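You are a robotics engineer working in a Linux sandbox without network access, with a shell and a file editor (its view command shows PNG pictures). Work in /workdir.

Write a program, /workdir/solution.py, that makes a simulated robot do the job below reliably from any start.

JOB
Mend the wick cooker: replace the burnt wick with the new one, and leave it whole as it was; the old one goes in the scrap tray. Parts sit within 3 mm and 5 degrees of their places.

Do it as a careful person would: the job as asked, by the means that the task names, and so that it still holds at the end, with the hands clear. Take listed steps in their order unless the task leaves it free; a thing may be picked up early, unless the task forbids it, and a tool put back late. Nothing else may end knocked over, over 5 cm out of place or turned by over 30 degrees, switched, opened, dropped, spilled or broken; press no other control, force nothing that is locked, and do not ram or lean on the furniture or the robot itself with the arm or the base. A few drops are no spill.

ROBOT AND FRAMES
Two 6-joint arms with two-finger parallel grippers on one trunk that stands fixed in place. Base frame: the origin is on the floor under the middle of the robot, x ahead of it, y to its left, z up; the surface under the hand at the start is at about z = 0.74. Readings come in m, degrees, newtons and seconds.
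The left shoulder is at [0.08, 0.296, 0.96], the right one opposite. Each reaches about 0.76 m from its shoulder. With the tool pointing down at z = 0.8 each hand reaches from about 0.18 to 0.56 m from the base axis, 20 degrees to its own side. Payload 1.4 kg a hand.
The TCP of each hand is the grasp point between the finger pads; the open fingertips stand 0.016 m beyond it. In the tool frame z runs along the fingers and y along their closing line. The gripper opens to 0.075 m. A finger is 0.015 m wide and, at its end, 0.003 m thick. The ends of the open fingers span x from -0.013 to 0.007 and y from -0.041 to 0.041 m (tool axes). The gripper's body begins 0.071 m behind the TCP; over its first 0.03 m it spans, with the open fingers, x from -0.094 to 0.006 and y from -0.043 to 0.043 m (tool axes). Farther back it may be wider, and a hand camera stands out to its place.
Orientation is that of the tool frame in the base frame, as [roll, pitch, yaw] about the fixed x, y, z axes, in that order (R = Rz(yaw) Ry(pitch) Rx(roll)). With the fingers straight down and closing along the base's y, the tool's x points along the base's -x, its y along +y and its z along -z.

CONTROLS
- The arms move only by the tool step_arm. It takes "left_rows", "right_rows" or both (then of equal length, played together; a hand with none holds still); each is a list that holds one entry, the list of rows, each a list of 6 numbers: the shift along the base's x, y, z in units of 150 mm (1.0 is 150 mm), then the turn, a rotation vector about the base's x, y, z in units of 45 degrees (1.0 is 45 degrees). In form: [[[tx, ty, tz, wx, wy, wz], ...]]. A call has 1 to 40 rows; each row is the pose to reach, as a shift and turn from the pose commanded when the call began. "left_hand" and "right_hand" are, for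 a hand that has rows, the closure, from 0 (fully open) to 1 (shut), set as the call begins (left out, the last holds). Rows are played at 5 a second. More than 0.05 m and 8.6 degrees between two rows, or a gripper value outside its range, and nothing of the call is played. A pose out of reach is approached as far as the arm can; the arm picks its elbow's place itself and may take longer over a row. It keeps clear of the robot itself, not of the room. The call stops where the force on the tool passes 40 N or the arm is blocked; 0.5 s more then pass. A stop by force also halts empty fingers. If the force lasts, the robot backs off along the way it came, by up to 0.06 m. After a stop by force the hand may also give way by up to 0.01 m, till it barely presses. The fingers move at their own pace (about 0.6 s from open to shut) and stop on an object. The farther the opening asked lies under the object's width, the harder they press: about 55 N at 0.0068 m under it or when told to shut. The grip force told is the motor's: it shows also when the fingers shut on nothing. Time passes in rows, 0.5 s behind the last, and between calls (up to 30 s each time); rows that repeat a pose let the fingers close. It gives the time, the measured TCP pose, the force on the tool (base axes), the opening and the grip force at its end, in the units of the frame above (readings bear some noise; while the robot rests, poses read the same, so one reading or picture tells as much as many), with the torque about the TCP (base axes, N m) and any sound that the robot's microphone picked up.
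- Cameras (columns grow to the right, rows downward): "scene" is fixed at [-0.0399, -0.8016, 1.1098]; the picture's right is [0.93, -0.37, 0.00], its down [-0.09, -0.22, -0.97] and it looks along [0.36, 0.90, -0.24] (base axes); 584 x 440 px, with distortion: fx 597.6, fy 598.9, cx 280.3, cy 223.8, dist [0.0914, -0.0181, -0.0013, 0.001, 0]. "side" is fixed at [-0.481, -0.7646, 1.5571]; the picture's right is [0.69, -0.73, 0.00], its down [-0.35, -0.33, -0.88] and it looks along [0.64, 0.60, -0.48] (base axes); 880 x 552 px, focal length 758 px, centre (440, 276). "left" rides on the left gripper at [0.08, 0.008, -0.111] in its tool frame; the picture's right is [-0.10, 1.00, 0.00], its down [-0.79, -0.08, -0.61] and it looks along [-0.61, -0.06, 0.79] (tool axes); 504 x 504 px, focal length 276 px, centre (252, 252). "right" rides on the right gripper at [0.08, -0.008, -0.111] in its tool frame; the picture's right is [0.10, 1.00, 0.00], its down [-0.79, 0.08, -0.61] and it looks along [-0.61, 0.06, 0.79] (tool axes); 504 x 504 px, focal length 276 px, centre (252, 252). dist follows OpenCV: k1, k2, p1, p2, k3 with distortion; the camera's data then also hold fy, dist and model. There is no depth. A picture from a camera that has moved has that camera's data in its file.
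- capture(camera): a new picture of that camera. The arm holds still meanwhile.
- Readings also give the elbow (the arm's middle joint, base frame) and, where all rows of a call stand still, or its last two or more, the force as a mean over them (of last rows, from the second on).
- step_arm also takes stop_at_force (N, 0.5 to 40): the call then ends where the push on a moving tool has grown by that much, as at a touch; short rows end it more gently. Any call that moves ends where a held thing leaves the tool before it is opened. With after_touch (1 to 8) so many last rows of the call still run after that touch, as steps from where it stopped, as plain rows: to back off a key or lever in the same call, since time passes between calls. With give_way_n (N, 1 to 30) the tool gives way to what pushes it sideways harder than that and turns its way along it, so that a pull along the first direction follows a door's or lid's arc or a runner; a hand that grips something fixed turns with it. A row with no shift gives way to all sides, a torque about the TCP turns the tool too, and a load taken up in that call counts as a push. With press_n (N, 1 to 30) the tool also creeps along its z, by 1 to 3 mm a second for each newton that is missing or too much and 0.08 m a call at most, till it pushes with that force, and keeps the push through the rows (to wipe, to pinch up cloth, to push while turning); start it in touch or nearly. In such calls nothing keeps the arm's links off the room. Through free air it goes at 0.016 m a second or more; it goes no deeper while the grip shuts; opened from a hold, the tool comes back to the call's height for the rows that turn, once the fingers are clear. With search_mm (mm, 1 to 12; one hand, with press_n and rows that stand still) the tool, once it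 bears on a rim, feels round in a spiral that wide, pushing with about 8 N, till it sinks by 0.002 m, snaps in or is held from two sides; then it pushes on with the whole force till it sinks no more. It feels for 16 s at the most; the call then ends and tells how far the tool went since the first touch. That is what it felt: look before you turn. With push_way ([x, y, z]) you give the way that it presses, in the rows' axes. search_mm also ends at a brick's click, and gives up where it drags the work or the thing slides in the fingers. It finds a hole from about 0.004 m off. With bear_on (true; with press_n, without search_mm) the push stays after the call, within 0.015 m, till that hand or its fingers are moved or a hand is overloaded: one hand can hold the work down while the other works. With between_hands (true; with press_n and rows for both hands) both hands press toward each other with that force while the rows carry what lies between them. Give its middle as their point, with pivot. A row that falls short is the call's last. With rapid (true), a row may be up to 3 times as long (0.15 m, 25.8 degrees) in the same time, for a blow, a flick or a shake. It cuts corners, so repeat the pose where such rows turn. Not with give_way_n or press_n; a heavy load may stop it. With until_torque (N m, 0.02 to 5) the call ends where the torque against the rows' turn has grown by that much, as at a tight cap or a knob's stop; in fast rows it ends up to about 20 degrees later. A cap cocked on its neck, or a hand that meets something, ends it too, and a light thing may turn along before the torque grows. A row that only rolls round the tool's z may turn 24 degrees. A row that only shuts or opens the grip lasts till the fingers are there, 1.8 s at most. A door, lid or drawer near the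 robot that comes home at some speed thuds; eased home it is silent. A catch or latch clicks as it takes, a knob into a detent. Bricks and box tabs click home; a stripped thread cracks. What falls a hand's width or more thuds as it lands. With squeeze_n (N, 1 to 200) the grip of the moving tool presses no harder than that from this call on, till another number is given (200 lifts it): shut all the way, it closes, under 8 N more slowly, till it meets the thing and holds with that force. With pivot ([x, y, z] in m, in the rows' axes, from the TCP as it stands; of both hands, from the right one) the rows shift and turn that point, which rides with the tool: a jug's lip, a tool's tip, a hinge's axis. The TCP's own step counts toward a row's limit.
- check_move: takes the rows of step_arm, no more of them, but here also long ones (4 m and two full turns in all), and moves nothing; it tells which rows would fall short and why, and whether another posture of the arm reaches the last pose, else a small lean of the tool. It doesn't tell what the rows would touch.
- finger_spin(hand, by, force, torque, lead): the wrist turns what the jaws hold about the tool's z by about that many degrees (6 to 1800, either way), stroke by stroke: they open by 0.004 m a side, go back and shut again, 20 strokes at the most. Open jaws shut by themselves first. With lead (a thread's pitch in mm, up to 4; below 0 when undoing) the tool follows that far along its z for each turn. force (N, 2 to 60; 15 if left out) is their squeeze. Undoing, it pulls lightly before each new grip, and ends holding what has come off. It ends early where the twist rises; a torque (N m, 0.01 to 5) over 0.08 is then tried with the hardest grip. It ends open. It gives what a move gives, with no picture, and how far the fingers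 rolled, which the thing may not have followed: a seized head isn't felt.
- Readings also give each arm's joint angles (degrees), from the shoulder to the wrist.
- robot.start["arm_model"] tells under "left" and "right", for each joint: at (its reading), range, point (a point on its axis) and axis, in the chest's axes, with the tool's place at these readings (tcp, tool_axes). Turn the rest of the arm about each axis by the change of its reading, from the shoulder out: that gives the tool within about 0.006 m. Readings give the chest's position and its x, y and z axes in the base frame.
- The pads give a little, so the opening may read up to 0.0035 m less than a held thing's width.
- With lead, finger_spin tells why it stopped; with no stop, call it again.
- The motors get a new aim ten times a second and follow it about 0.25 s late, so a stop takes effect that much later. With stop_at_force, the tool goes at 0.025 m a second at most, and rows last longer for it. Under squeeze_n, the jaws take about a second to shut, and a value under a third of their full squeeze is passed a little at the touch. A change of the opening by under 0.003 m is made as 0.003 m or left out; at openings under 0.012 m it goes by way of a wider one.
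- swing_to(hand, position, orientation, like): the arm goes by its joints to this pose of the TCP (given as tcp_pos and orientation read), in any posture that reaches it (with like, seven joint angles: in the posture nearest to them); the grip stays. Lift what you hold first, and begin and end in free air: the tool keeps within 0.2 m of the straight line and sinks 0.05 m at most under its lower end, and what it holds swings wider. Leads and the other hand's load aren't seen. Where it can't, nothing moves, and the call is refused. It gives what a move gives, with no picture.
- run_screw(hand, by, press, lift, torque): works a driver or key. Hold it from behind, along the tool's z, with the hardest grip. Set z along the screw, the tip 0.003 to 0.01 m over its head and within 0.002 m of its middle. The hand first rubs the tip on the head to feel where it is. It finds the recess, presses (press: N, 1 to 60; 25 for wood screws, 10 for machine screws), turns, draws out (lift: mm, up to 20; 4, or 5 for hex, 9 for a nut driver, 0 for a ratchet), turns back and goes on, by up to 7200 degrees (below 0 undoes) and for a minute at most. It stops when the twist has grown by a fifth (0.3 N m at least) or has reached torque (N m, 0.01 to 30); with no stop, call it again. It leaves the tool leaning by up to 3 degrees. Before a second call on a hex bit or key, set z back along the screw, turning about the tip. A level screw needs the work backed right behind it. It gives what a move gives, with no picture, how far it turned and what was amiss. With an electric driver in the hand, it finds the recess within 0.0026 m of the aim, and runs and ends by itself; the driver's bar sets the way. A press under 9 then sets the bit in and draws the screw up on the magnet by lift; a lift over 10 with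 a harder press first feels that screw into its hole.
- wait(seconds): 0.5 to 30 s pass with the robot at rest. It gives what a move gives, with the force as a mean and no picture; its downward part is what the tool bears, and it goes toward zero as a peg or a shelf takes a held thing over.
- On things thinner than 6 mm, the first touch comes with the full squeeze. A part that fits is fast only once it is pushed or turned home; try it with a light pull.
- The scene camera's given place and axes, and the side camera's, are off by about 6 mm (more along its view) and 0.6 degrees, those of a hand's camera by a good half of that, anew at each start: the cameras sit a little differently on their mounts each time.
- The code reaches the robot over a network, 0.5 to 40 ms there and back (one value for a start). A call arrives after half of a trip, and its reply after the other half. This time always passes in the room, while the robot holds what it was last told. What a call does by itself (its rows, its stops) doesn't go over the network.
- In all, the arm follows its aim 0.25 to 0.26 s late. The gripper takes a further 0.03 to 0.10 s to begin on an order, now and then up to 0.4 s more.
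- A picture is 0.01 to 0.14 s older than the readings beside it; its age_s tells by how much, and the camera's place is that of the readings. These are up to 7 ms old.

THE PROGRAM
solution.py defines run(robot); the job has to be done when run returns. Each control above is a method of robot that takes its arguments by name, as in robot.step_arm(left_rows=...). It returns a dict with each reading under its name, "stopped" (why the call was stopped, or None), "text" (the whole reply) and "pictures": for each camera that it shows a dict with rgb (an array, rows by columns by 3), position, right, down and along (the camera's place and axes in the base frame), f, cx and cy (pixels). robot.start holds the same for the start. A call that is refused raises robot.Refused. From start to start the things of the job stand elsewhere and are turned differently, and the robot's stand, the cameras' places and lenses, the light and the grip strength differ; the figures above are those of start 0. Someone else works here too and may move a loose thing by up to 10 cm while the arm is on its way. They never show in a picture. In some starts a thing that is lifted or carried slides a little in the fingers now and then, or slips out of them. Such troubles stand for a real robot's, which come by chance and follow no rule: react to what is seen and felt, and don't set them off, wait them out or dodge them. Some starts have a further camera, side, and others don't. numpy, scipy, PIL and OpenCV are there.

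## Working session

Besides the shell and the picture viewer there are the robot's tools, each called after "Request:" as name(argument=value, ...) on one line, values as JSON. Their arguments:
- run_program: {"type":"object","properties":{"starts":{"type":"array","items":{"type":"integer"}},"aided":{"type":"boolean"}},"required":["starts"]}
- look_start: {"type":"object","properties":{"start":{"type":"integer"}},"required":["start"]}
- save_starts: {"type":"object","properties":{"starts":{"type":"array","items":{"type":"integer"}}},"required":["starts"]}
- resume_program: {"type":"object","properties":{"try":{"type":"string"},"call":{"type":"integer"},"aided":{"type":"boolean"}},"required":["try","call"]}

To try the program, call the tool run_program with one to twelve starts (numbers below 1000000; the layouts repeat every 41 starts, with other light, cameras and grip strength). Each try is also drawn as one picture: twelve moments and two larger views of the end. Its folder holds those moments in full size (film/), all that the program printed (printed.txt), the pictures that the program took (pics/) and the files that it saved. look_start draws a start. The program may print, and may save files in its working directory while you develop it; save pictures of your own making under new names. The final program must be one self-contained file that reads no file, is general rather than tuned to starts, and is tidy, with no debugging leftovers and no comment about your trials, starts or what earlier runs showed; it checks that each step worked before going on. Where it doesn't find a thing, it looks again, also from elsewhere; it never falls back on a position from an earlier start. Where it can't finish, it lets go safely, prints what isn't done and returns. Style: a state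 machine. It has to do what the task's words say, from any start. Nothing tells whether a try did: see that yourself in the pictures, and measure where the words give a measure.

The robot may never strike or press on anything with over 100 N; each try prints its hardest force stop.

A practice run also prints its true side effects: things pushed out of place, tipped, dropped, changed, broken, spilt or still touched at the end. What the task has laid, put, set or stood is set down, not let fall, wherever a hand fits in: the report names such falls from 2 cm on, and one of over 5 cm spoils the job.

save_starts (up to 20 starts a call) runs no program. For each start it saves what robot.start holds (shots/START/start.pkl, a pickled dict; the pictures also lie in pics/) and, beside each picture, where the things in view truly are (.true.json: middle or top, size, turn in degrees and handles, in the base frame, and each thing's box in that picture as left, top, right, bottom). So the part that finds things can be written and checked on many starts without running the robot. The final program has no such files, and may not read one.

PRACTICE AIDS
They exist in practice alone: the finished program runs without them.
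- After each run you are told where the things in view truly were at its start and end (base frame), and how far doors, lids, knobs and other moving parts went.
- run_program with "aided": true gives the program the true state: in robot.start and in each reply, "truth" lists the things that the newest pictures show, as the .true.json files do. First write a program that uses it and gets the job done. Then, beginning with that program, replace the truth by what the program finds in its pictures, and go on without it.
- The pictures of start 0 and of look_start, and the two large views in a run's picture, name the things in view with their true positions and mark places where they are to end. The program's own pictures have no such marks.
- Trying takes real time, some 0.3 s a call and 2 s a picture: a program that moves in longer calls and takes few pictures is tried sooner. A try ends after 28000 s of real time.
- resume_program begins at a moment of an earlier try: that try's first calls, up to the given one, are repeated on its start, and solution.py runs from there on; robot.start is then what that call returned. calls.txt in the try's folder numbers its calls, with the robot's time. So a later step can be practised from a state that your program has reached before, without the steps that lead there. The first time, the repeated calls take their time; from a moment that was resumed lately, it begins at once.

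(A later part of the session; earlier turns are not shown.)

View /workdir/v/a.png

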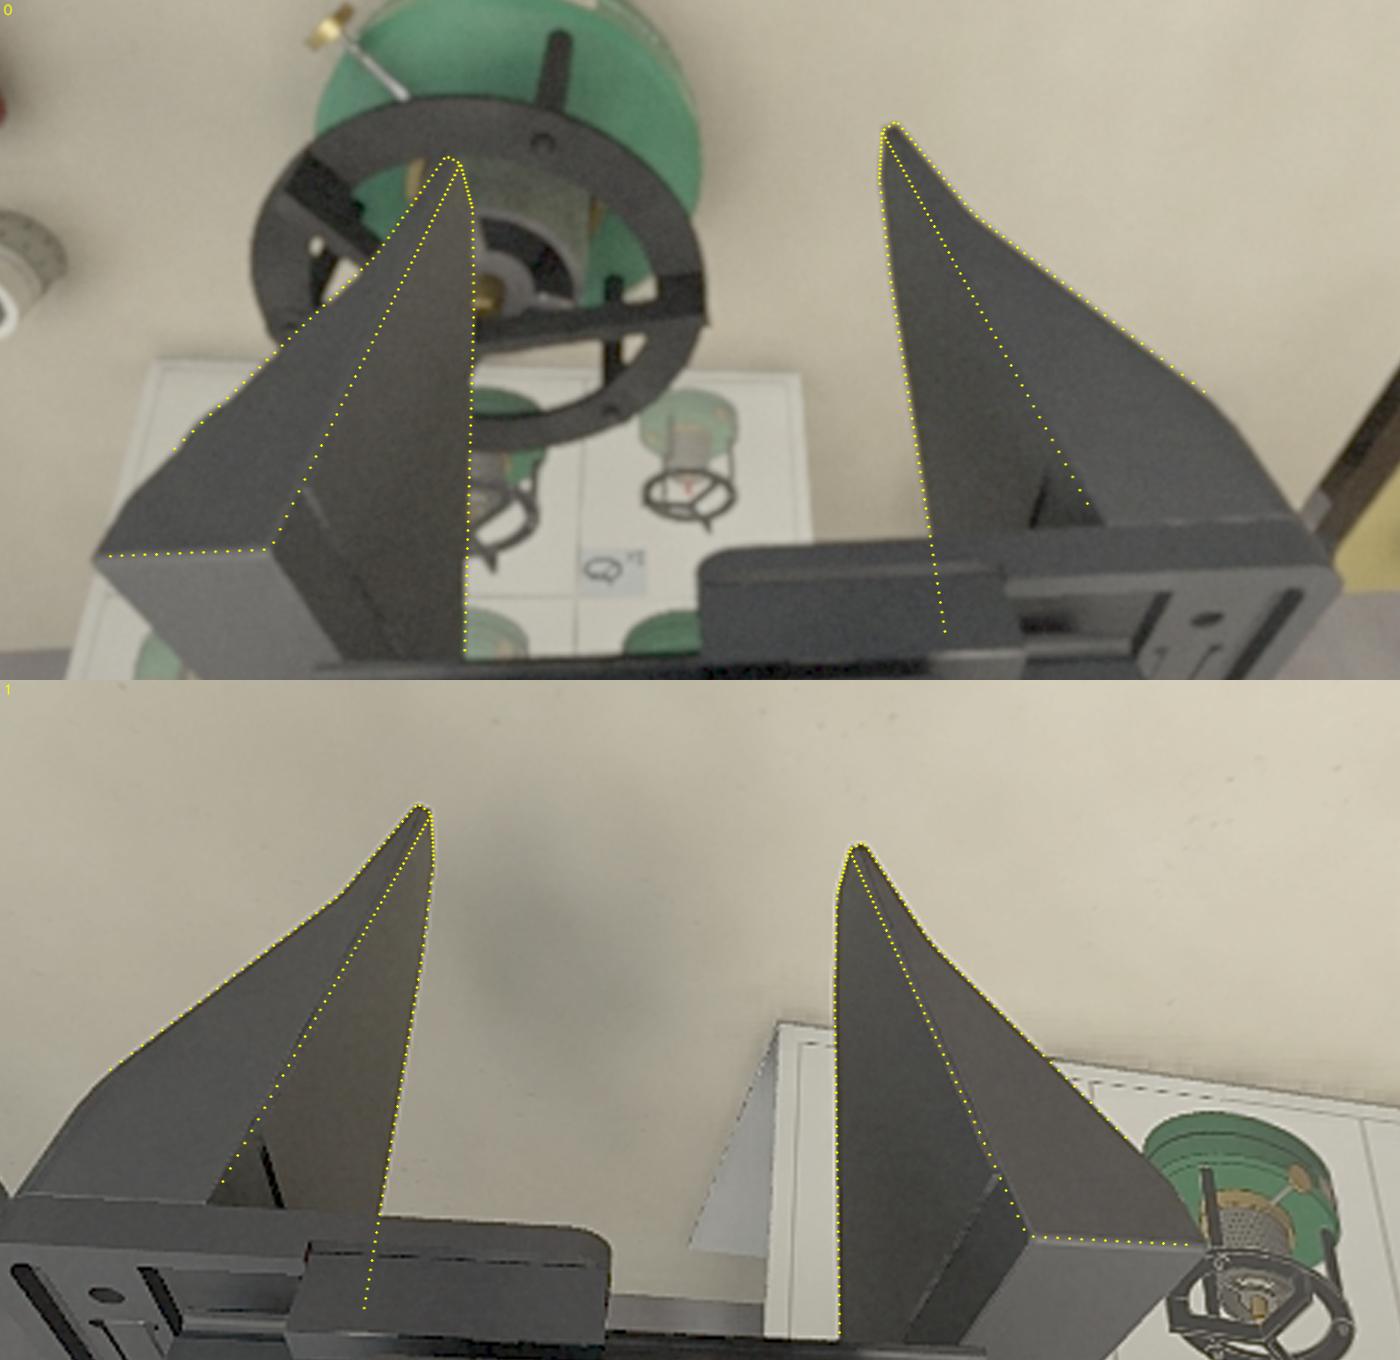

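```bash
cd /workdir; ls; ls src runs; for f in src/*; do echo "=== $f"; cat $f; done
```

```text
ba.py
baf.py
calib.py
dims.json
ex_base.py
ex_dis.py
ex_id.py
kin.py
mont.py
obs0.pkl
pics
runs
shots
solution.py
src
start0
t1.py
t2.py
tab.py
v
runs:
004_start0
005_start4
005_start8
006_start8
007_start8

src:
00_head.py
10_geom.py
20_shape.py
30_view.py
40_chain.py
45_arm.py
=== src/00_head.py
import itertools

import cv2
import numpy as np
from scipy.ndimage import maximum_filter1d
from scipy.spatial import ConvexHull
from scipy.spatial.transform import Rotation

=== src/10_geom.py
# ---------------------------------------------------------------- geometry

UP = np.array([0.0, 0.0, 1.0])


def rot(vector):
    return cv2.Rodrigues(np.asarray(vector, float))[0]


def rotvec(matrix):
    return Rotation.from_matrix(matrix[:3, :3]).as_rotvec()


def rot_z(degrees):
    return rot(UP * np.radians(degrees))


def unit(v):
    return v / np.maximum(np.linalg.norm(v, axis=-1, keepdims=True), 1e-12)


def pose(position=(0, 0, 0), rotation=None):
    T = np.eye(4)
    T[:3, 3] = position
    if rotation is not None:
        T[:3, :3] = rotation
    return T


def inverse(T):
    return pose(-T[:3, :3].T @ T[:3, 3], T[:3, :3].T)


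def apply(T, points):
    return np.asarray(points, float) @ T[:3, :3].T + T[:3, 3]


def shifted(T, shift):
    return pose(T[:3, 3] + shift, T[:3, :3])


def nudged(T, step):
    """T shifted by step[:3] and turned about its own origin by step[3:], in the outer axes."""
    return pose(T[:3, 3] + step[:3], rot(step[3:]) @ T[:3, :3])


def difference(A, B):
    """The step that nudges B onto A."""
    return np.r_[A[:3, 3] - B[:3, 3], rotvec(A[:3, :3] @ B[:3, :3].T)]


def wrap(angle, period=360.0):
    return (angle + period / 2) % period - period / 2


def bearing(v):
    return float(np.degrees(np.arctan2(v[1], v[0])))


def angle_between(a, b):
    return float(np.degrees(np.arctan2(np.linalg.norm(np.cross(a, b)), a @ b)))


def swing(a, b):
    """The shortest rotation that takes direction a to direction b."""
    return rot(unit(np.cross(a, b)) * np.radians(angle_between(a, b)))


def polar(radius, degrees, z=0.0):
    a = np.radians(degrees)
    return np.array([radius * np.cos(a), radius * np.sin(a), z])

=== src/20_shape.py
# ---------------------------------------------------------------- shapes

class Shape:
    """A rigid thing as its creases, its round walls (for outlines) and the solids that hide things."""

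    SPACING = 0.003
    SKIN = 0.0003

    def __init__(self):
        self.points, self.tangents = np.zeros((0, 3)), np.zeros((0, 3))
        self.walls, self.tubes, self.hulls = [], [], []

    def crease(self, points, tangents):
        self.points = np.vstack([self.points, points])
        self.tangents = np.vstack([self.tangents, np.broadcast_to(tangents, points.shape)])

    def line(self, a, b):
        a, b = np.asarray(a, float), np.asarray(b, float)
        n = max(1, round(np.linalg.norm(b - a) / self.SPACING))
        self.crease(a + np.outer((np.arange(n) + 0.5) / n, b - a), unit(b - a))

    def circle(self, radius, z, frame=np.eye(4)):
        n = max(8, round(2 * np.pi * radius / self.SPACING))
        a = 2 * np.pi * (np.arange(n) + 0.5) / n
        self.crease(apply(frame, np.c_[radius * np.cos(a), radius * np.sin(a), np.full(n, z)]),
                    np.c_[-np.sin(a), np.cos(a), np.zeros(n)] @ frame[:3, :3].T)

    def wall(self, r0, z0, r1, z1, frame=np.eye(4), bore=0.0):
        """A cylinder or cone about the frame's z, solid down to the bore."""
        self.walls.append((frame, r0, z0, r1, z1, max(1, round((z1 - z0) / self.SPACING * 1.5))))
        self.tubes.append((inverse(frame), bore, min(r0, r1), z0, z1))

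    def tube(self, bore, radius, z0, z1, frame=np.eye(4)):
        self.wall(radius, z0, radius, z1, frame, bore)
        for r in (bore, radius):
            if r > 0:
                self.circle(r, z0, frame)
                self.circle(r, z1, frame)

    def hull(self, corners):
        self.hulls.append(np.unique(ConvexHull(corners).equations.round(7), axis=0))

    def box(self, low, high, frame=np.eye(4)):
        corners = apply(frame, list(itertools.product(*zip(low, high))))
        for i, j in itertools.combinations(range(8), 2):
            if i ^ j in (1, 2, 4):
                self.line(corners[i], corners[j])
        self.hull(corners)

    def edges(self, eye):
        """Points and tangents of all creases and of the outlines seen from the eye (own frame)."""
        points, tangents = [self.points], [self.tangents]
        for frame, r0, z0, r1, z1, n in self.walls:
            e = apply(inverse(frame), eye)
            cosine = (r0 + (e[2] - z0) * (r1 - r0) / (z1 - z0)) / max(np.hypot(e[0], e[1]), 1e-6)
            if abs(cosine) >= 1:
                continue
            along = (np.arange(n) + 0.5) / n
            for side in (-1, 1):
                angle = bearing(e) + side * np.degrees(np.arccos(cosine))
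                a, b = apply(frame, [polar(r0, angle, z0), polar(r1, angle, z1)])
                points.append(a + np.outer(along, b - a))
                tangents.append(np.tile(unit(b - a), (n, 1)))
        return np.vstack(points), np.vstack(tangents)

    def hides(self, eye, points):
        """Which of the points this shape hides from the eye (all in its own frame)."""
        hidden = np.zeros(len(points), bool)
        skin = self.SKIN
        with np.errstate(divide="ignore", invalid="ignore"):
            for frame, bore, radius, z0, z1 in self.tubes:
                e = apply(frame, eye)
                d = apply(frame, points) - e
                ta, tb = (z0 + skin - e[2]) / d[:, 2], (z1 - skin - e[2]) / d[:, 2]
                enter, leave = np.maximum(np.minimum(ta, tb), 0), np.minimum(np.maximum(ta, tb), 1)
                a = d[:, 0] ** 2 + d[:, 1] ** 2
                middle = -(d[:, :2] @ e[:2]) / a
                miss = e[:2] @ e[:2] - middle ** 2 * a
                half = np.sqrt(((radius - skin) ** 2 - miss) / a)
                enter, leave = np.maximum(enter, middle - half), np.minimum(leave, middle + half)
                hit = enter < leave
                if bore > 0:
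                    half = np.sqrt(((bore + skin) ** 2 - miss) / a)
                    hit &= ~((enter > middle - half) & (leave < middle + half))
                hidden |= hit
            for planes in self.hulls:
                outside = planes[:, :3] @ eye + planes[:, 3] + skin
                rate = (points - eye) @ planes[:, :3].T
                t = -outside / rate
                enter = np.where(rate < 0, t, 0).max(axis=1, initial=0)
                leave = np.where(rate >= 0, t, 1).min(axis=1, initial=1)
                hidden |= enter < leave
        return hidden

=== src/30_view.py
# ---------------------------------------------------------------- pictures and fitting

class View:
    """A picture with its camera. Things are placed in the frame in which the camera is read."""

    def __init__(self, picture, blockers=()):
        self.rgb = np.ascontiguousarray(picture["rgb"][:, :, :3], np.uint8)
        self.height, self.width = self.rgb.shape[:2]
        u, _, vt = np.linalg.svd(np.array([picture[k] for k in ("right", "down", "along")], float).T)
        self.camera = pose(picture["position"], u @ vt)
        self.focal = np.array([picture["f"], picture.get("fy") or picture["f"]], float)
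        self.centre = np.array([picture["cx"], picture["cy"]], float) - 0.5
        self.dist = None if picture.get("dist") is None else np.array(picture["dist"], float)
        self.blockers = list(blockers)
        self.smooth = cv2.GaussianBlur(self.rgb.astype(np.float32), (0, 0), 0.6)

    @property
    def eye(self):
        return self.camera[:3, 3]

    def project(self, points):
        c = (points - self.eye) @ self.camera[:3, :3]
        xy = c[..., :2] / np.maximum(c[..., 2:], 1e-3)
        if self.dist is not None:
            k1, k2, p1, p2, k3 = self.dist
            x, y = xy[..., 0], xy[..., 1]
            r2 = np.minimum(x * x + y * y, 2.0)
            gain = 1 + r2 * (k1 + r2 * (k2 + r2 * k3))
            xy = np.stack([x * gain + 2 * p1 * x * y + p2 * (r2 + 2 * x * x),
                           y * gain + 2 * p2 * x * y + p1 * (r2 + 2 * y * y)], axis=-1)
        return xy * self.focal + self.centre

    def rays(self, pixels):
        xy = (np.asarray(pixels, float).reshape(-1, 2) - self.centre) / self.focal
        if self.dist is not None:
            xy = cv2.undistortPoints(xy[:, None], np.eye(3), self.dist)[:, 0]
        return unit(np.c_[xy, np.ones(len(xy))] @ self.camera[:3, :3].T)

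    def at_height(self, pixels, z):
        d = self.rays(pixels)
        return self.eye + d * ((z - self.eye[2]) / np.minimum(d[:, 2:], -0.02))

    def inside(self, pixels, margin=2):
        return ((pixels >= margin) & (pixels <= np.array([self.width, self.height]) - 1 - margin)).all(axis=-1)

    def sees(self, points, others=()):
        """Which points lie in the picture with none of the placed shapes before them."""
        seen = self.inside(self.project(points)) & ((points - self.eye) @ self.camera[:3, 2] > 0.02)
        for shape, place in (*others, *self.blockers):
            back = inverse(place)
            seen[seen] = ~shape.hides(apply(back, self.eye), apply(back, points[seen]))
        return seen

    def sample(self, pixels, image=None):
        pixels = np.asarray(pixels, np.float32)
        grid = pixels.reshape(len(pixels), -1, 2)
        values = cv2.remap(self.smooth if image is None else image, grid[..., 0], grid[..., 1],
                           cv2.INTER_LINEAR, borderMode=cv2.BORDER_REPLICATE)
        return values.reshape(pixels.shape[:-1] + values.shape[2:])

    def outline(self, shape, place, others=()):
        """The visible edge points of a placed shape (own frame), their pixels and pixel normals."""
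        points, tangents = shape.edges(apply(inverse(place), self.eye))
        keep = np.flatnonzero(self.sees(apply(place, points), [(shape, place), *others]))
        points, tangents = points[keep], tangents[keep]
        pixels = self.project(apply(place, points))
        along = self.project(apply(place, points + 1e-4 * tangents)) - pixels
        return points, pixels, unit(along)[:, ::-1] * [1, -1], keep

    def edge_candidates(self, pixels, normals, reach, count=4):
        """Offsets along each normal at which the picture has an edge, and how clear each is (0 to 1)."""
        steps = np.arange(-reach - 1.5, reach + 1.6, 0.5)
        line = pixels[:, None] + steps[None, :, None] * normals[:, None]
        side = (normals[:, ::-1] * [1, -1])[:, None]
        before, middle, after = (self.sample(line + k * side) for k in (-1.2, 0, 1.2))
        profile = (before + middle + after) / 3
        across = np.linalg.norm(profile[:, 2:] - profile[:, :-2], axis=-1)
        lengthwise = np.linalg.norm(after - before, axis=-1)[:, 1:-1] / 2.4
        level = profile[:, 1:-1].mean(axis=-1)
        a, b, c = across[:, :-2], across[:, 1:-1], across[:, 2:]
        strength = np.maximum(b - 1.5 * lengthwise[:, 1:-1], 0) / (3 + 0.06 * level[:, 1:-1])
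        strength *= (b > a) & (b >= c) & (b > 0.4 * maximum_filter1d(across, 11, axis=1)[:, 1:-1])
        offsets = steps[2:-2] + 0.25 * (a - c) / np.minimum(a - 2 * b + c, -1e-6)
        best = np.argsort(-strength, axis=1)[:, :count]
        strength = np.take_along_axis(strength, best, 1)
        offsets = np.clip(np.take_along_axis(offsets, best, 1), -reach - 1, reach + 1)
        return offsets, strength ** 2 / (1 + strength ** 2)

=== src/40_chain.py
# ---------------------------------------------------------------- kinematics

class Chain:
    """One arm's six joints, from the model that the robot reports."""

    def __init__(self, start, side):
        model = start["arm_model"][side]
        self.used = [i for i, (low, high) in enumerate(model["range"]) if high > low]
        chest = pose(start["chest position"], np.array(start["chest axes"], float).T)
        self.home = np.radians(np.array(model["at"])[self.used])
        self.limits = np.radians(np.array(model["range"])[self.used])
        self.points = apply(chest, np.array(model["point"])[self.used])
        self.axes = unit(np.array(model["axis"])[self.used] @ chest[:3, :3].T)
        u, _, vt = np.linalg.svd(np.array(model["tool_axes"]).T)
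        self.tool = chest @ pose(model["tcp"], u @ vt)

    def forward(self, q):
        """The tool's pose, the Jacobian and a point on each joint's axis."""
        R, t = np.eye(3), np.zeros(3)
        axes, points = np.empty((6, 3)), np.empty((6, 3))
        for i in range(6):
            axes[i], points[i] = R @ self.axes[i], R @ self.points[i] + t
            R = R @ rot(self.axes[i] * (q[i] - self.home[i]))
            t = points[i] - R @ self.points[i]
        T = pose(t, R) @ self.tool
        return T, np.vstack([np.cross(axes, T[:3, 3] - points).T, axes.T]), points

    def solve(self, T, q):
        """Joint angles for the pose, sought from q, and by how much they miss it."""
        scale = np.array([1, 1, 1, 0.2, 0.2, 0.2])
        for _ in range(25):
            now, jacobian, _ = self.forward(q)
            error = difference(T, now) * scale
            if np.abs(error).max() < 1e-5:
                break
            A = jacobian * scale[:, None]
            step = np.linalg.solve(A.T @ A + 2e-5 * np.eye(6), A.T @ error)
            q = np.clip(q + step * min(1.0, 0.5 / np.abs(step).max()), *self.limits.T)
        return q, float(np.linalg.norm(error))

    def refine(self, T, q):
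        """Joint angles that agree best with both the rounded joint readings and the pose reading."""
        now, jacobian, _ = self.forward(q)
        weight = np.array([1, 1, 1, 0.1, 0.1, 0.1])
        A = np.vstack([jacobian * weight[:, None], 0.1 * np.eye(6)])
        return q + np.linalg.lstsq(A, np.r_[difference(T, now) * weight, np.zeros(6)], rcond=None)[0]


def tool_rotation(heading, lean):
    """Fingers closing level, pointing down but leant forward by lean degrees toward the heading."""
    return rot_z(heading) @ rot([0, -np.radians(lean), 0]) @ np.diag([-1.0, 1.0, -1.0])

=== src/45_arm.py
class Arm:
    """Drives one arm in joint space, leading each joint by its friction so that the tool keeps to its path."""

    PLAY = np.radians([0.3, 1.45, 1.3, 1.4, 1.1, 0.9])
    BREAKAWAY = np.radians([0.35, 1.9, 1.5, 1.7, 1.4, 1.2])
    PULSE_GAIN = 0.7
    STILL = np.radians(0.12)

    def __init__(self, robot, side):
        self.robot, self.side = robot, side
        self.chain = Chain(robot.start, side)
        self.slack = np.zeros(6)
        self.breakaway = np.tile(self.BREAKAWAY, (2, 1))
        self.read(robot.start)

    def read(self, reply):
        side = self.side
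        turn = Rotation.from_euler("xyz", reply[side + "_orientation"], degrees=True).as_matrix()
        self.tool = pose(reply[side + "_tcp_pos"], turn)
        self.q = self.chain.refine(self.tool, np.radians(np.array(reply[side + "_joint angles"])[self.chain.used]))
        self.opening = reply[side + "_opening"]
        self.reply = reply

    def command(self, aims, **options):
        """Plays joint aims as rows. True if all of them were played."""
        aim = self.q + self.slack
        poses = [self.chain.forward(aim)[0]]
        for target in aims:
            target = np.clip(target, *self.chain.limits.T)
            step = difference(self.chain.forward(target)[0], poses[-1])
            n = int(max(np.linalg.norm(step[:3]) / 0.045, np.linalg.norm(step[3:]) / np.radians(7.8))) + 1
            poses += [self.chain.forward(aim + (target - aim) * (k + 1) / n)[0] for k in range(n)]
            aim = target
        for first in range(0, len(poses) - 1, 40):
            steps = [difference(T, poses[first]) for T in poses[first + 1:first + 41]]
            rows = [(step / np.repeat([0.15, np.pi / 4], 3)).tolist() for step in steps]
            self.read(self.robot.step_arm(**{self.side + "_rows": [rows]}, **options))
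            if self.reply["stopped"]:
                self.slack = np.zeros(6)
                return False
        self.slack = aim - self.q
        return True

    def follow(self, path, free=True, **options):
        """Runs along a list of joint angles and ends with the commands relaxed."""
        path = np.array([self.q, *path])
        ways = np.zeros_like(path)
        for joint in range(6):
            mark = 0
            for k in range(1, len(path)):
                change = path[k, joint] - path[mark, joint]
                if abs(change) > self.STILL:
                    ways[mark + 1:k + 1, joint], mark = np.sign(change), k
            ways[mark + 1:, joint] = ways[mark, joint]
        ways[0] = 0.8 * ways[1]
        aims = list(path + ways * self.PLAY)
        played = self.command(aims + [aims[-1], path[-1]], **options)
        if played and free:
            self.slack *= np.clip(1 - np.abs(path[-1] - path[0]) / np.radians(4), 0, 1)
        return played

    def line(self, target, pace=0.03, start=None):
        """Joint angles along the straight way to the pose, or None where it can't be kept."""
        q = self.q if start is None else start
        begin = self.chain.forward(q)[0]
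        step = difference(target, begin)
        n = int(max(np.linalg.norm(step[:3]), 0.25 * np.linalg.norm(step[3:])) / pace) + 1
        path = []
        for k in range(n):
            q, miss = self.chain.solve(nudged(begin, step * (k + 1) / n), q)
            if miss > 0.002:
                return None
            path.append(q)
        return path

    def pulse(self, change):
        """Shifts joints by less than a stick-slip jump, with a brief command past their friction."""
        before, way = self.q, np.sign(change) * (np.abs(change) > np.radians(0.05))
        slot = ((way > 0).astype(int), np.arange(6))
        height = self.breakaway[slot] + np.abs(change) / self.PULSE_GAIN
        played = self.command([before + way * height, before + way * np.abs(change)])
        short = np.abs(change) - way * (self.q - before)
        stuck = way * (self.q - before) < np.radians(0.04)
        lesson = np.where(stuck, np.radians(0.12), 0) + 0.6 * np.clip(short, -0.006, 0.006) / self.PULSE_GAIN
        self.breakaway[slot] = np.clip(self.breakaway[slot] + lesson * np.abs(way), 0.4 * self.BREAKAWAY, 1.9 * self.BREAKAWAY)
        return played

    def settle(self, target, within=0.0008, point=(0, 0, 0), tries=8):
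        """Brings the tool, and above all the given point of it, to the pose by pulses."""
        goal = self.chain.solve(target, self.q)[0]
        for attempt in range(tries + 1):
            now = self.chain.forward(self.q)[0]
            off = np.linalg.norm(apply(target, point) - apply(now, point))
            if max(off, 0.08 * np.linalg.norm(difference(target, now)[3:])) < within:
                return True
            if attempt == tries or not self.pulse(goal - self.q):
                return False

    def grip(self, opening, **options):
        hold = [self.q + self.slack] * 5
        return self.command(hold, **{self.side + "_hand": float(np.clip(1 - opening / OPEN, 0, 1))}, **options)
```

```bash
cd /workdir; cat calib.py; cat dims.json; cat ex_dis.py; cat tab.py; cat mont.py
```

```text
import pickle,json,glob
for f in ('00_head','10_geom','20_shape','30_view'): exec(open(f'src/{f}.py').read())
D=dict(R=95,Rb=92,zb=3,zs=25,zc=48,Rt=88,zt=55,cro=46,cri=41,cz=67,legR=78,legr=5.5,legz=140,pinr=3,pinz=149,pint=1.2,
  a0=90,a1=210,a2=330,capR=65,capA=50,capr=10,capz=63,kr=12,k0=103,k1=110,kz=61,rodr=1.5,
  so=88,si=67,sz=5,bw=3.5,bz0=20,bz1=34,bR=88,fR=70,hr=4.3,
  co=39,ci=35,cH=82,hubr=17,hubz=78,knr=7.5,knz=99,c0=55,spw=2.5,spA=0,
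  wo=28,wi=22,wH=50,ws=27,wz=30,w0=55,tubo=20.5,tubt=17,tubz=95,tubH=99)
import os
if os.path.exists('/workdir/dims.json'): D.update(json.load(open('/workdir/dims.json')))
def build(D):
    m={k:v*1e-3 for k,v in D.items()}; m=type('M',(),m)
    b=Shape()
    b.wall(m.R,m.zb,m.R,m.zc); b.wall(m.R,m.zc,m.Rt,m.zt)
    b.circle(m.R,m.zb);b.circle(m.R,m.zs);b.circle(m.R,m.zc);b.circle(m.Rt,m.zt)
    b.tube(m.cri,m.cro,m.zt,m.cz)
    for a in (D['a0'],D['a1'],D['a2']):
        F=pose(polar(m.legR,a)); b.tube(0,m.legr,m.zt,m.legz,F); b.wall(m.pinr,m.legz,m.pinr,m.pinz,F); b.wall(m.pinr,m.pinz,m.pint,.152,F); b.circle(m.pint,.152,F)
    b.tube(0,m.capr,m.zt,m.capz,pose(polar(m.capR,D['capA'])))
    F=pose([0,0,m.kz],rot([np.pi/2,0,0])); b.tube(0,m.kr,m.k0,m.k1,F); b.wall(m.rodr,m.cro,m.rodr,m.k0,F)
    t=Shape(); t.wall(m.tubo,m.zt,m.tubo,m.tubz); t.wall(m.tubo,m.tubz,m.tubt,m.tubH); t.circle(m.tubo,m.zt); t.circle(m.tubo,m.tubz); t.circle(m.tubt,m.tubH)
    s=Shape(); s.tube(m.si,m.so,0,m.sz)
    for a in (-90,30,150):
        F=pose(rotation=rot_z(a)); s.box([0,-m.bw,m.bz0],[m.bR,m.bw,m.bz1],F); s.box([m.fR,-m.bw,m.sz],[m.bR,m.bw,m.bz0+.001],F)
    for a in (D['a0'],D['a1'],D['a2']): s.circle(m.hr,m.sz+.0005,pose(polar(m.legR,a)))
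    c=Shape(); c.tube(m.ci,m.co,0,m.cH); c.tube(0,m.hubr,m.hubz,m.cH); c.tube(0,m.knr,m.cH,m.knz)
    for a in (0,120,240): c.box([m.hubr-.001,-m.spw,m.hubz],[m.ci+.001,m.spw,m.cH],pose(rotation=rot_z(a+D['spA'])))
    w=Shape(); w.tube(m.wi,m.wo,m.wz,m.wH); w.wall(m.ws,0,m.ws,m.wz,bore=m.wi); w.circle(m.ws,0); w.circle(m.wi,0)
    return dict(base=b,support=s,chimney=c,wick=w,tube=t)
def gripper(op=0.075):
    g=Shape()
    for sg in(-1,1):
        y=op/2
        g.hull([[x,sg*yy,z] for x,yy,z in [(.009,y-.003,.02),(-.015,y-.003,.02),(.009,y+.006,.02),(-.015,y+.006,.02),(.01,y-.003,-.08),(-.1,y-.003,-.08),(.01,y+.03,-.08),(-.1,y+.03,-.08)]])
    g.hull(list(itertools.product((-.1,.01),(-.06,.06),(-.2,-.062))))
    return g
def tcp(st,h): return pose(st[h+'_tcp_pos'],Rotation.from_euler('xyz',st[h+'_orientation'],degrees=True).as_matrix())
def draw(view,items,s=2,g=.6,col=((0,255,255),(255,0,255),(0,0,255),(255,255,0),(0,255,0))):
    im=(255*(view.rgb[:,:,::-1]/255.)**g).astype(np.uint8); im=cv2.resize(im,None,fx=s,fy=s,interpolation=cv2.INTER_CUBIC)
    for k,(sh,T) in enumerate(items):
        _,px,_,_=view.outline(sh,T,[it for j,it in enumerate(items) if j!=k])
        for p in px: cv2.circle(im,tuple(np.round(((p+.5)*s-.5)*16).astype(int)),12,col[k%5],-1,cv2.LINE_AA,4)
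    return im
def fitcam(view,items,sched=((14,8),(10,5),(6,3),(4,1.5),(3,.8)),prior=(.02,.1)):
    """move the camera to fit"""
    C0=view.camera.copy()
    for reach,sig in sched:
        P=[];X=[];N=[]
        for k,(sh,T) in enumerate(items):
            p,px,n,_=view.outline(sh,T,[it for j,it in enumerate(items) if j!=k]); P.append(apply(T,p));X.append(px);N.append(n)
        P,X,N=map(np.vstack,(P,X,N))
        if len(P)<20: return 0,0
        off,st=view.edge_candidates(X,N,reach)
        for it in range(4):
            C=view.camera.copy(); r0=((view.project(P)-X)*N).sum(1); J=[]
            for i in range(6):
                view.camera=nudged(C,np.eye(6)[i]*1e-5); J.append((((view.project(P)-X)*N).sum(1)-r0)/1e-5)
            J=np.array(J).T; e=off-r0[:,None]; w=st*np.exp(-.5*(e/sig)**2); w/=w.sum(1,keepdims=True)+.15
            W=w.sum(1)/sig**2/4; r=(w*e).sum(1)/sig**2/4; L=np.diag([prior[0]**-2]*3+[prior[1]**-2]*3)
            view.camera=nudged(C,np.linalg.solve(J.T@(J*W[:,None])+L,J.T@r+L@difference(C0,C)))
    return (st*(abs(e)<1)).max(1).mean(),len(P)
def truth(s):
    T={}
    for f in glob.glob(f'shots/{s}/pics/*.true.json'):
        for t in json.load(open(f))['things']: T[t['name']]=t
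    return T
def assembly(S,D,t):
    B=pose([*t['burner chimney']['centre'][:2],.74],rot_z(t['wick cooker']['yaw']))
    return [(S['base'],B),(S['support'],B@pose([0,0,D['legz']*1e-3])),(S['chimney'],B@pose([0,0,D['c0']*1e-3]))]
{"R": 95.05317275281054, "Rb": 92.0, "zb": 4.375353974384772, "zs": 25.9819559452362, "zc": 48.22924344397531, "Rt": 89.05489113407289, "zt": 55.08577698407849, "cro": 46.01149547636944, "cri": 41.62266218631582, "cz": 68.964289371875, "legR": 79.13751788195282, "legr": 6.337773145151083, "legz": 139.94524709837228, "pinr": 3.7587650728587345, "pinz": 149.68128652531513, "pint": 1.898447825588434, "a0": 89.9765663617914, "a1": 209.98587507733495, "a2": 330.01842073550296, "capR": 68.2411359599852, "capA": 31.78548834471684, "capr": 11.897385489093342, "capz": 63.902848660558334, "kr": 12.771757818843007, "k0": 103.98036153880652, "k1": 110.06891768883304, "kz": 62.29818632956211, "rodr": 0.750299010741464, "so": 90.02134973193293, "si": 68.00391604066404, "sz": 5.793459948728353, "bw": 3.2012400120719935, "bz0": 18.33795485219693, "bz1": 33.290419556305146, "bR": 88.88714201671857, "fR": 68.10372005847077, "hr": 4.284619950073291, "co": 39.05677799607284, "ci": 35.31302731199538, "cH": 79.53335691779387, "hubr": 18.11893312183927, "hubz": 79.47871546725477, "knr": 7.684900642934294, "knz": 99.06115310687645, "c0": 55.23410884280557, "spw": 3.0585051249866946, "spA": -0.02123823926451644, "wo": 27.945705153533382, "wi": 23.08237577789233, "wH": 49.97465990322347, "ws": 27.952710315110245, "wz": 28.11227716689449, "w0": 54.88048049950924, "tubo": 22.453926989968572, "tubt": 18.442196125749426, "tubz": 95.79471149853775, "tubH": 98.8143828047342}OPEN=0.075
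def run(robot):
    np.set_printoptions(suppress=True,linewidth=200,precision=2)
    t={x['name']:x for x in robot.start['truth']}; S=build(D); rec=[]
    L=Arm(robot,'left'); Rr=Arm(robot,'right')
    def mv(a,T,pace=.03,free=True):
        p=a.line(T,pace)
        if p is None: print('UNREACH',T[:3,3]); return
        ok=a.follow(p,free); d=difference(a.tool,T)
        if not ok: print('stop',a.reply['stopped'])
    def cap(a,tag,cam=None):
        r=robot.capture(camera=cam or a.side); tr={x['name']:x for x in r['truth']}
        for c,p in r['pictures'].items():
            rec.append(dict(tag=tag,cam=c,pic=dict(p),L=L.tool,R=Rr.tool,qL=L.q,qR=Rr.q,oL=L.opening,oR=Rr.opening,truth=tr))
        return View(p,[(gripper(a.opening),a.tool)])
    def locate(tag,n):
        v=cap(L,tag); C=v.camera.copy(); it=assembly(S,D,t); it=[it[i] for i in n]
        if 'C' in st: v.camera=st['C']@C
        q=fitcam(v,it,((25,14),(20,10),(14,8),(10,5),(6,3),(4,1.5),(3,.8))[0 if 'C' not in st else 3:]); st['C']=v.camera@inverse(C)
        print(tag,q,difference(v.camera,C)*np.repeat([1e3,57.3],3))
        return inverse(st['C'])@assembly(S,D,t)[0][1]
    st={}
    B=assembly(S,D,t)[0][1]; c=B[:3,3]; yaw=t['wick cooker']['yaw']; nat=bearing(c-[.06,.3,0])
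    k=min(range(6),key=lambda k:abs(wrap(yaw-90+60*k-nat))); hd=wrap(yaw-90+60*k); far=k%2==0
    lean=20
    def G(x,z,h=0,l=lean): return pose(polar(x,hd-yaw,z),tool_rotation(hd-yaw+h,l))
    mv(L,pose(c+polar(-.03,hd,.27),tool_rotation(hd,lean)))
    B=locate('full',(0,1,2)); gx=.02 if far else -.03
    L.grip(.04); mv(L,B@G(gx,.22)); B=locate('full',(0,1,2)); mv(L,B@G(gx,.19),.01); L.settle(B@G(gx,.19)); mv(L,B@G(gx,.169),.01); L.settle(B@G(gx,.169)); cap(L,'full')
    def report(tag):
        r=robot.wait(seconds=1); L.read(r); print(tag,'open',L.opening,r['left_grasp_force'],'F',r['left_wrist_force'],[(x['name'],x['centre'],x['yaw'],x['tilt']) for x in r['truth'] if x['name'] in('pan support','burner chimney','burnt wick','wick cooker')])
    report('pre'); L.grip(0); report('gripped'); cap(L,'heldS')
    for z in (.18,.19,.21,.25):
        mv(L,B@G(gx,z),.005); cap(L,'heldS')
    report('lifted')
    def park(spot,h,z,op):
        T=pose([*spot,L.tool[2,3]],tool_rotation(h,lean)); mv(L,T); mv(L,pose([*spot,.74+z+.03],T[:3,:3])); cap(L,'park')
        for i in range(12):
            mv(L,pose([*spot,.74+z+.015-.003*i],T[:3,:3]),free=False); print('  ',(L.tool[:3,3]-[*spot,.74+z])*1e3,np.degrees(L.slack),L.reply['left_wrist_force'])
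            if L.tool[2,3]-(.74+z+.015-.003*i)>.006: break
        L.grip(op); report('released'); mv(L,shifted(L.tool,[0,0,.05]),.01); cap(L,'parked'); mv(L,shifted(L.tool,[-.02,0,.06])); cap(L,'parked'); mv(L,pose([*spot,1.0],T[:3,:3]))
    park([c[0]+.03,c[1]+.33],15,.029,.04)
    for h,l,z,x in ((0,10,.25,0),(40,20,.21,0),(-40,20,.21,0),(0,40,.2,-.04),(0,20,.19,0)):
        mv(L,B@G(x,z,h,l)); Bn=locate('nosup',(0,2))
    B=Bn; mv(L,B@G(-.003,.175),.01); L.settle(B@G(-.003,.175)); mv(L,B@G(-.003,.158),.01); L.settle(B@G(-.003,.1565)); cap(L,'nosup')
    L.grip(0); report('gripped'); cap(L,'heldC')
    for z in (.17,.19,.21,.23,.26):
        mv(L,B@G(-.003,z),.005); cap(L,'heldC')
    report('lifted')
    park([c[0],c[1]+.17],0,.1015,.04)
    L.grip(.075)
    for h,l,z,x in ((0,10,.25,0),(40,20,.2,0),(-40,20,.2,0),(0,40,.2,-.04),(0,20,.17,0)):
        mv(L,B@G(x,z,h,l)); Bn=locate('nochim',(0,))
    B=Bn; L.grip(.068); h=0
    mv(L,B@G(-.003,.135,h),.01); L.settle(B@G(-.003,.135,h)); cap(L,'nochim'); mv(L,B@G(-.003,.1,h),.01); L.settle(B@G(-.003,.1,h)); cap(L,'nochim')
    L.grip(0,squeeze_n=25); L.grip(0); report('gripped'); cap(L,'heldW')
    for z in (.115,.13,.145,.16,.18,.24):
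        mv(L,B@G(-.003,z,h),.005); cap(L,'heldW'); print(z,L.reply['left_wrist_force'],(L.tool[:3,3]-(B@G(-.003,z,h))[:3,3])*1e3)
    report('lifted')
    park([c[0]-.02,c[1]-.15],-30,.045,.075)
    for h,l,z,x in ((0,10,.25,0),(40,20,.2,0),(-40,20,.2,0),(0,40,.2,-.04),(0,20,.17,0),(0,20,.14,0)):
        mv(L,B@G(x,z,h,l)); Bn=locate('bare',(0,))
    mv(L,B@G(0,.25))
    mv(L,pose([.4,.12,1.02],tool_rotation(0,25)))
    mv(Rr,pose([.35,-.25,1.0],tool_rotation(20,30)))
    mv(Rr,pose([.3,-.12,1.09],tool_rotation(65,50)))
    for h,l in ((0,25),(-60,25),(60,25)):
        mv(L,pose([.4,.12,1.02],tool_rotation(h,l))); cap(Rr,'grip'); cap(L,'grip','scene'); cap(L,'grip','side')
    pickle.dump(rec,open('rec.pkl','wb'))
import json,pickle,glob,os,numpy as np
for s in range(41):
    if not os.path.exists(f'shots/{s}/start.pkl'): continue
    d=pickle.load(open(f'shots/{s}/start.pkl','rb'))
    T={}
    for f in glob.glob(f'shots/{s}/pics/*.true.json'):
        for t in json.load(open(f))['things']: T[t['name']]=t
    print(s, len(d['pictures']), 'L',d['left_tcp_pos'],'R',d['right_tcp_pos'], end=' ')
    f=lambda n: '%s %s'%(T[n].get('centre',T[n].get('top'))[:2],T[n].get('yaw')) if n in T else None
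    print('chim',f('burner chimney'),'new',f('new wick'),'tray',f('scrap tray'),'leaf',f('cooker leaflet'), T['wick cooker']['foot_top_z'], [ (n) for n in T if n not in ('wick cooker','new wick','burner chimney','pan support','burnt wick','scrap tray','cooker leaflet')])
import sys,cv2,numpy as np
def montage(files,out,cols,w=None,labels=None):
    ims=[cv2.imread(f) if isinstance(f,str) else f for f in files]
    if w: ims=[cv2.resize(i,(w,int(i.shape[0]*w/i.shape[1])),interpolation=cv2.INTER_AREA if w<i.shape[1] else cv2.INTER_CUBIC) for i in ims]
    H=max(i.shape[0] for i in ims);W=max(i.shape[1] for i in ims)
    rows=(len(ims)+cols-1)//cols
    M=np.zeros((rows*H,cols*W,3),np.uint8)
    for k,i in enumerate(ims):
        if i.ndim==2: i=cv2.cvtColor(i,cv2.COLOR_GRAY2BGR)
        y,x=(k//cols)*H,(k%cols)*W
        M[y:y+i.shape[0],x:x+i.shape[1]]=i
        l=labels[k] if labels else (files[k][-28:] if isinstance(files[k],str) else str(k))
        cv2.putText(M,l,(x+3,y+14),0,0.45,(0,255,255),1,cv2.LINE_AA)
    cv2.imwrite(out,M)
if __name__=='__main__':
    montage(sys.argv[4:],sys.argv[1],int(sys.argv[2]),int(sys.argv[3]) or None)
def crop(f,x0,y0,x1,y1,s,g=0.6):
    i=(cv2.imread(f) if isinstance(f,str) else f)[y0:y1,x0:x1]
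    i=(255*(i/255.)**g).astype(np.uint8)
    return cv2.resize(i,None,fx=s,fy=s,interpolation=cv2.INTER_CUBIC)
```

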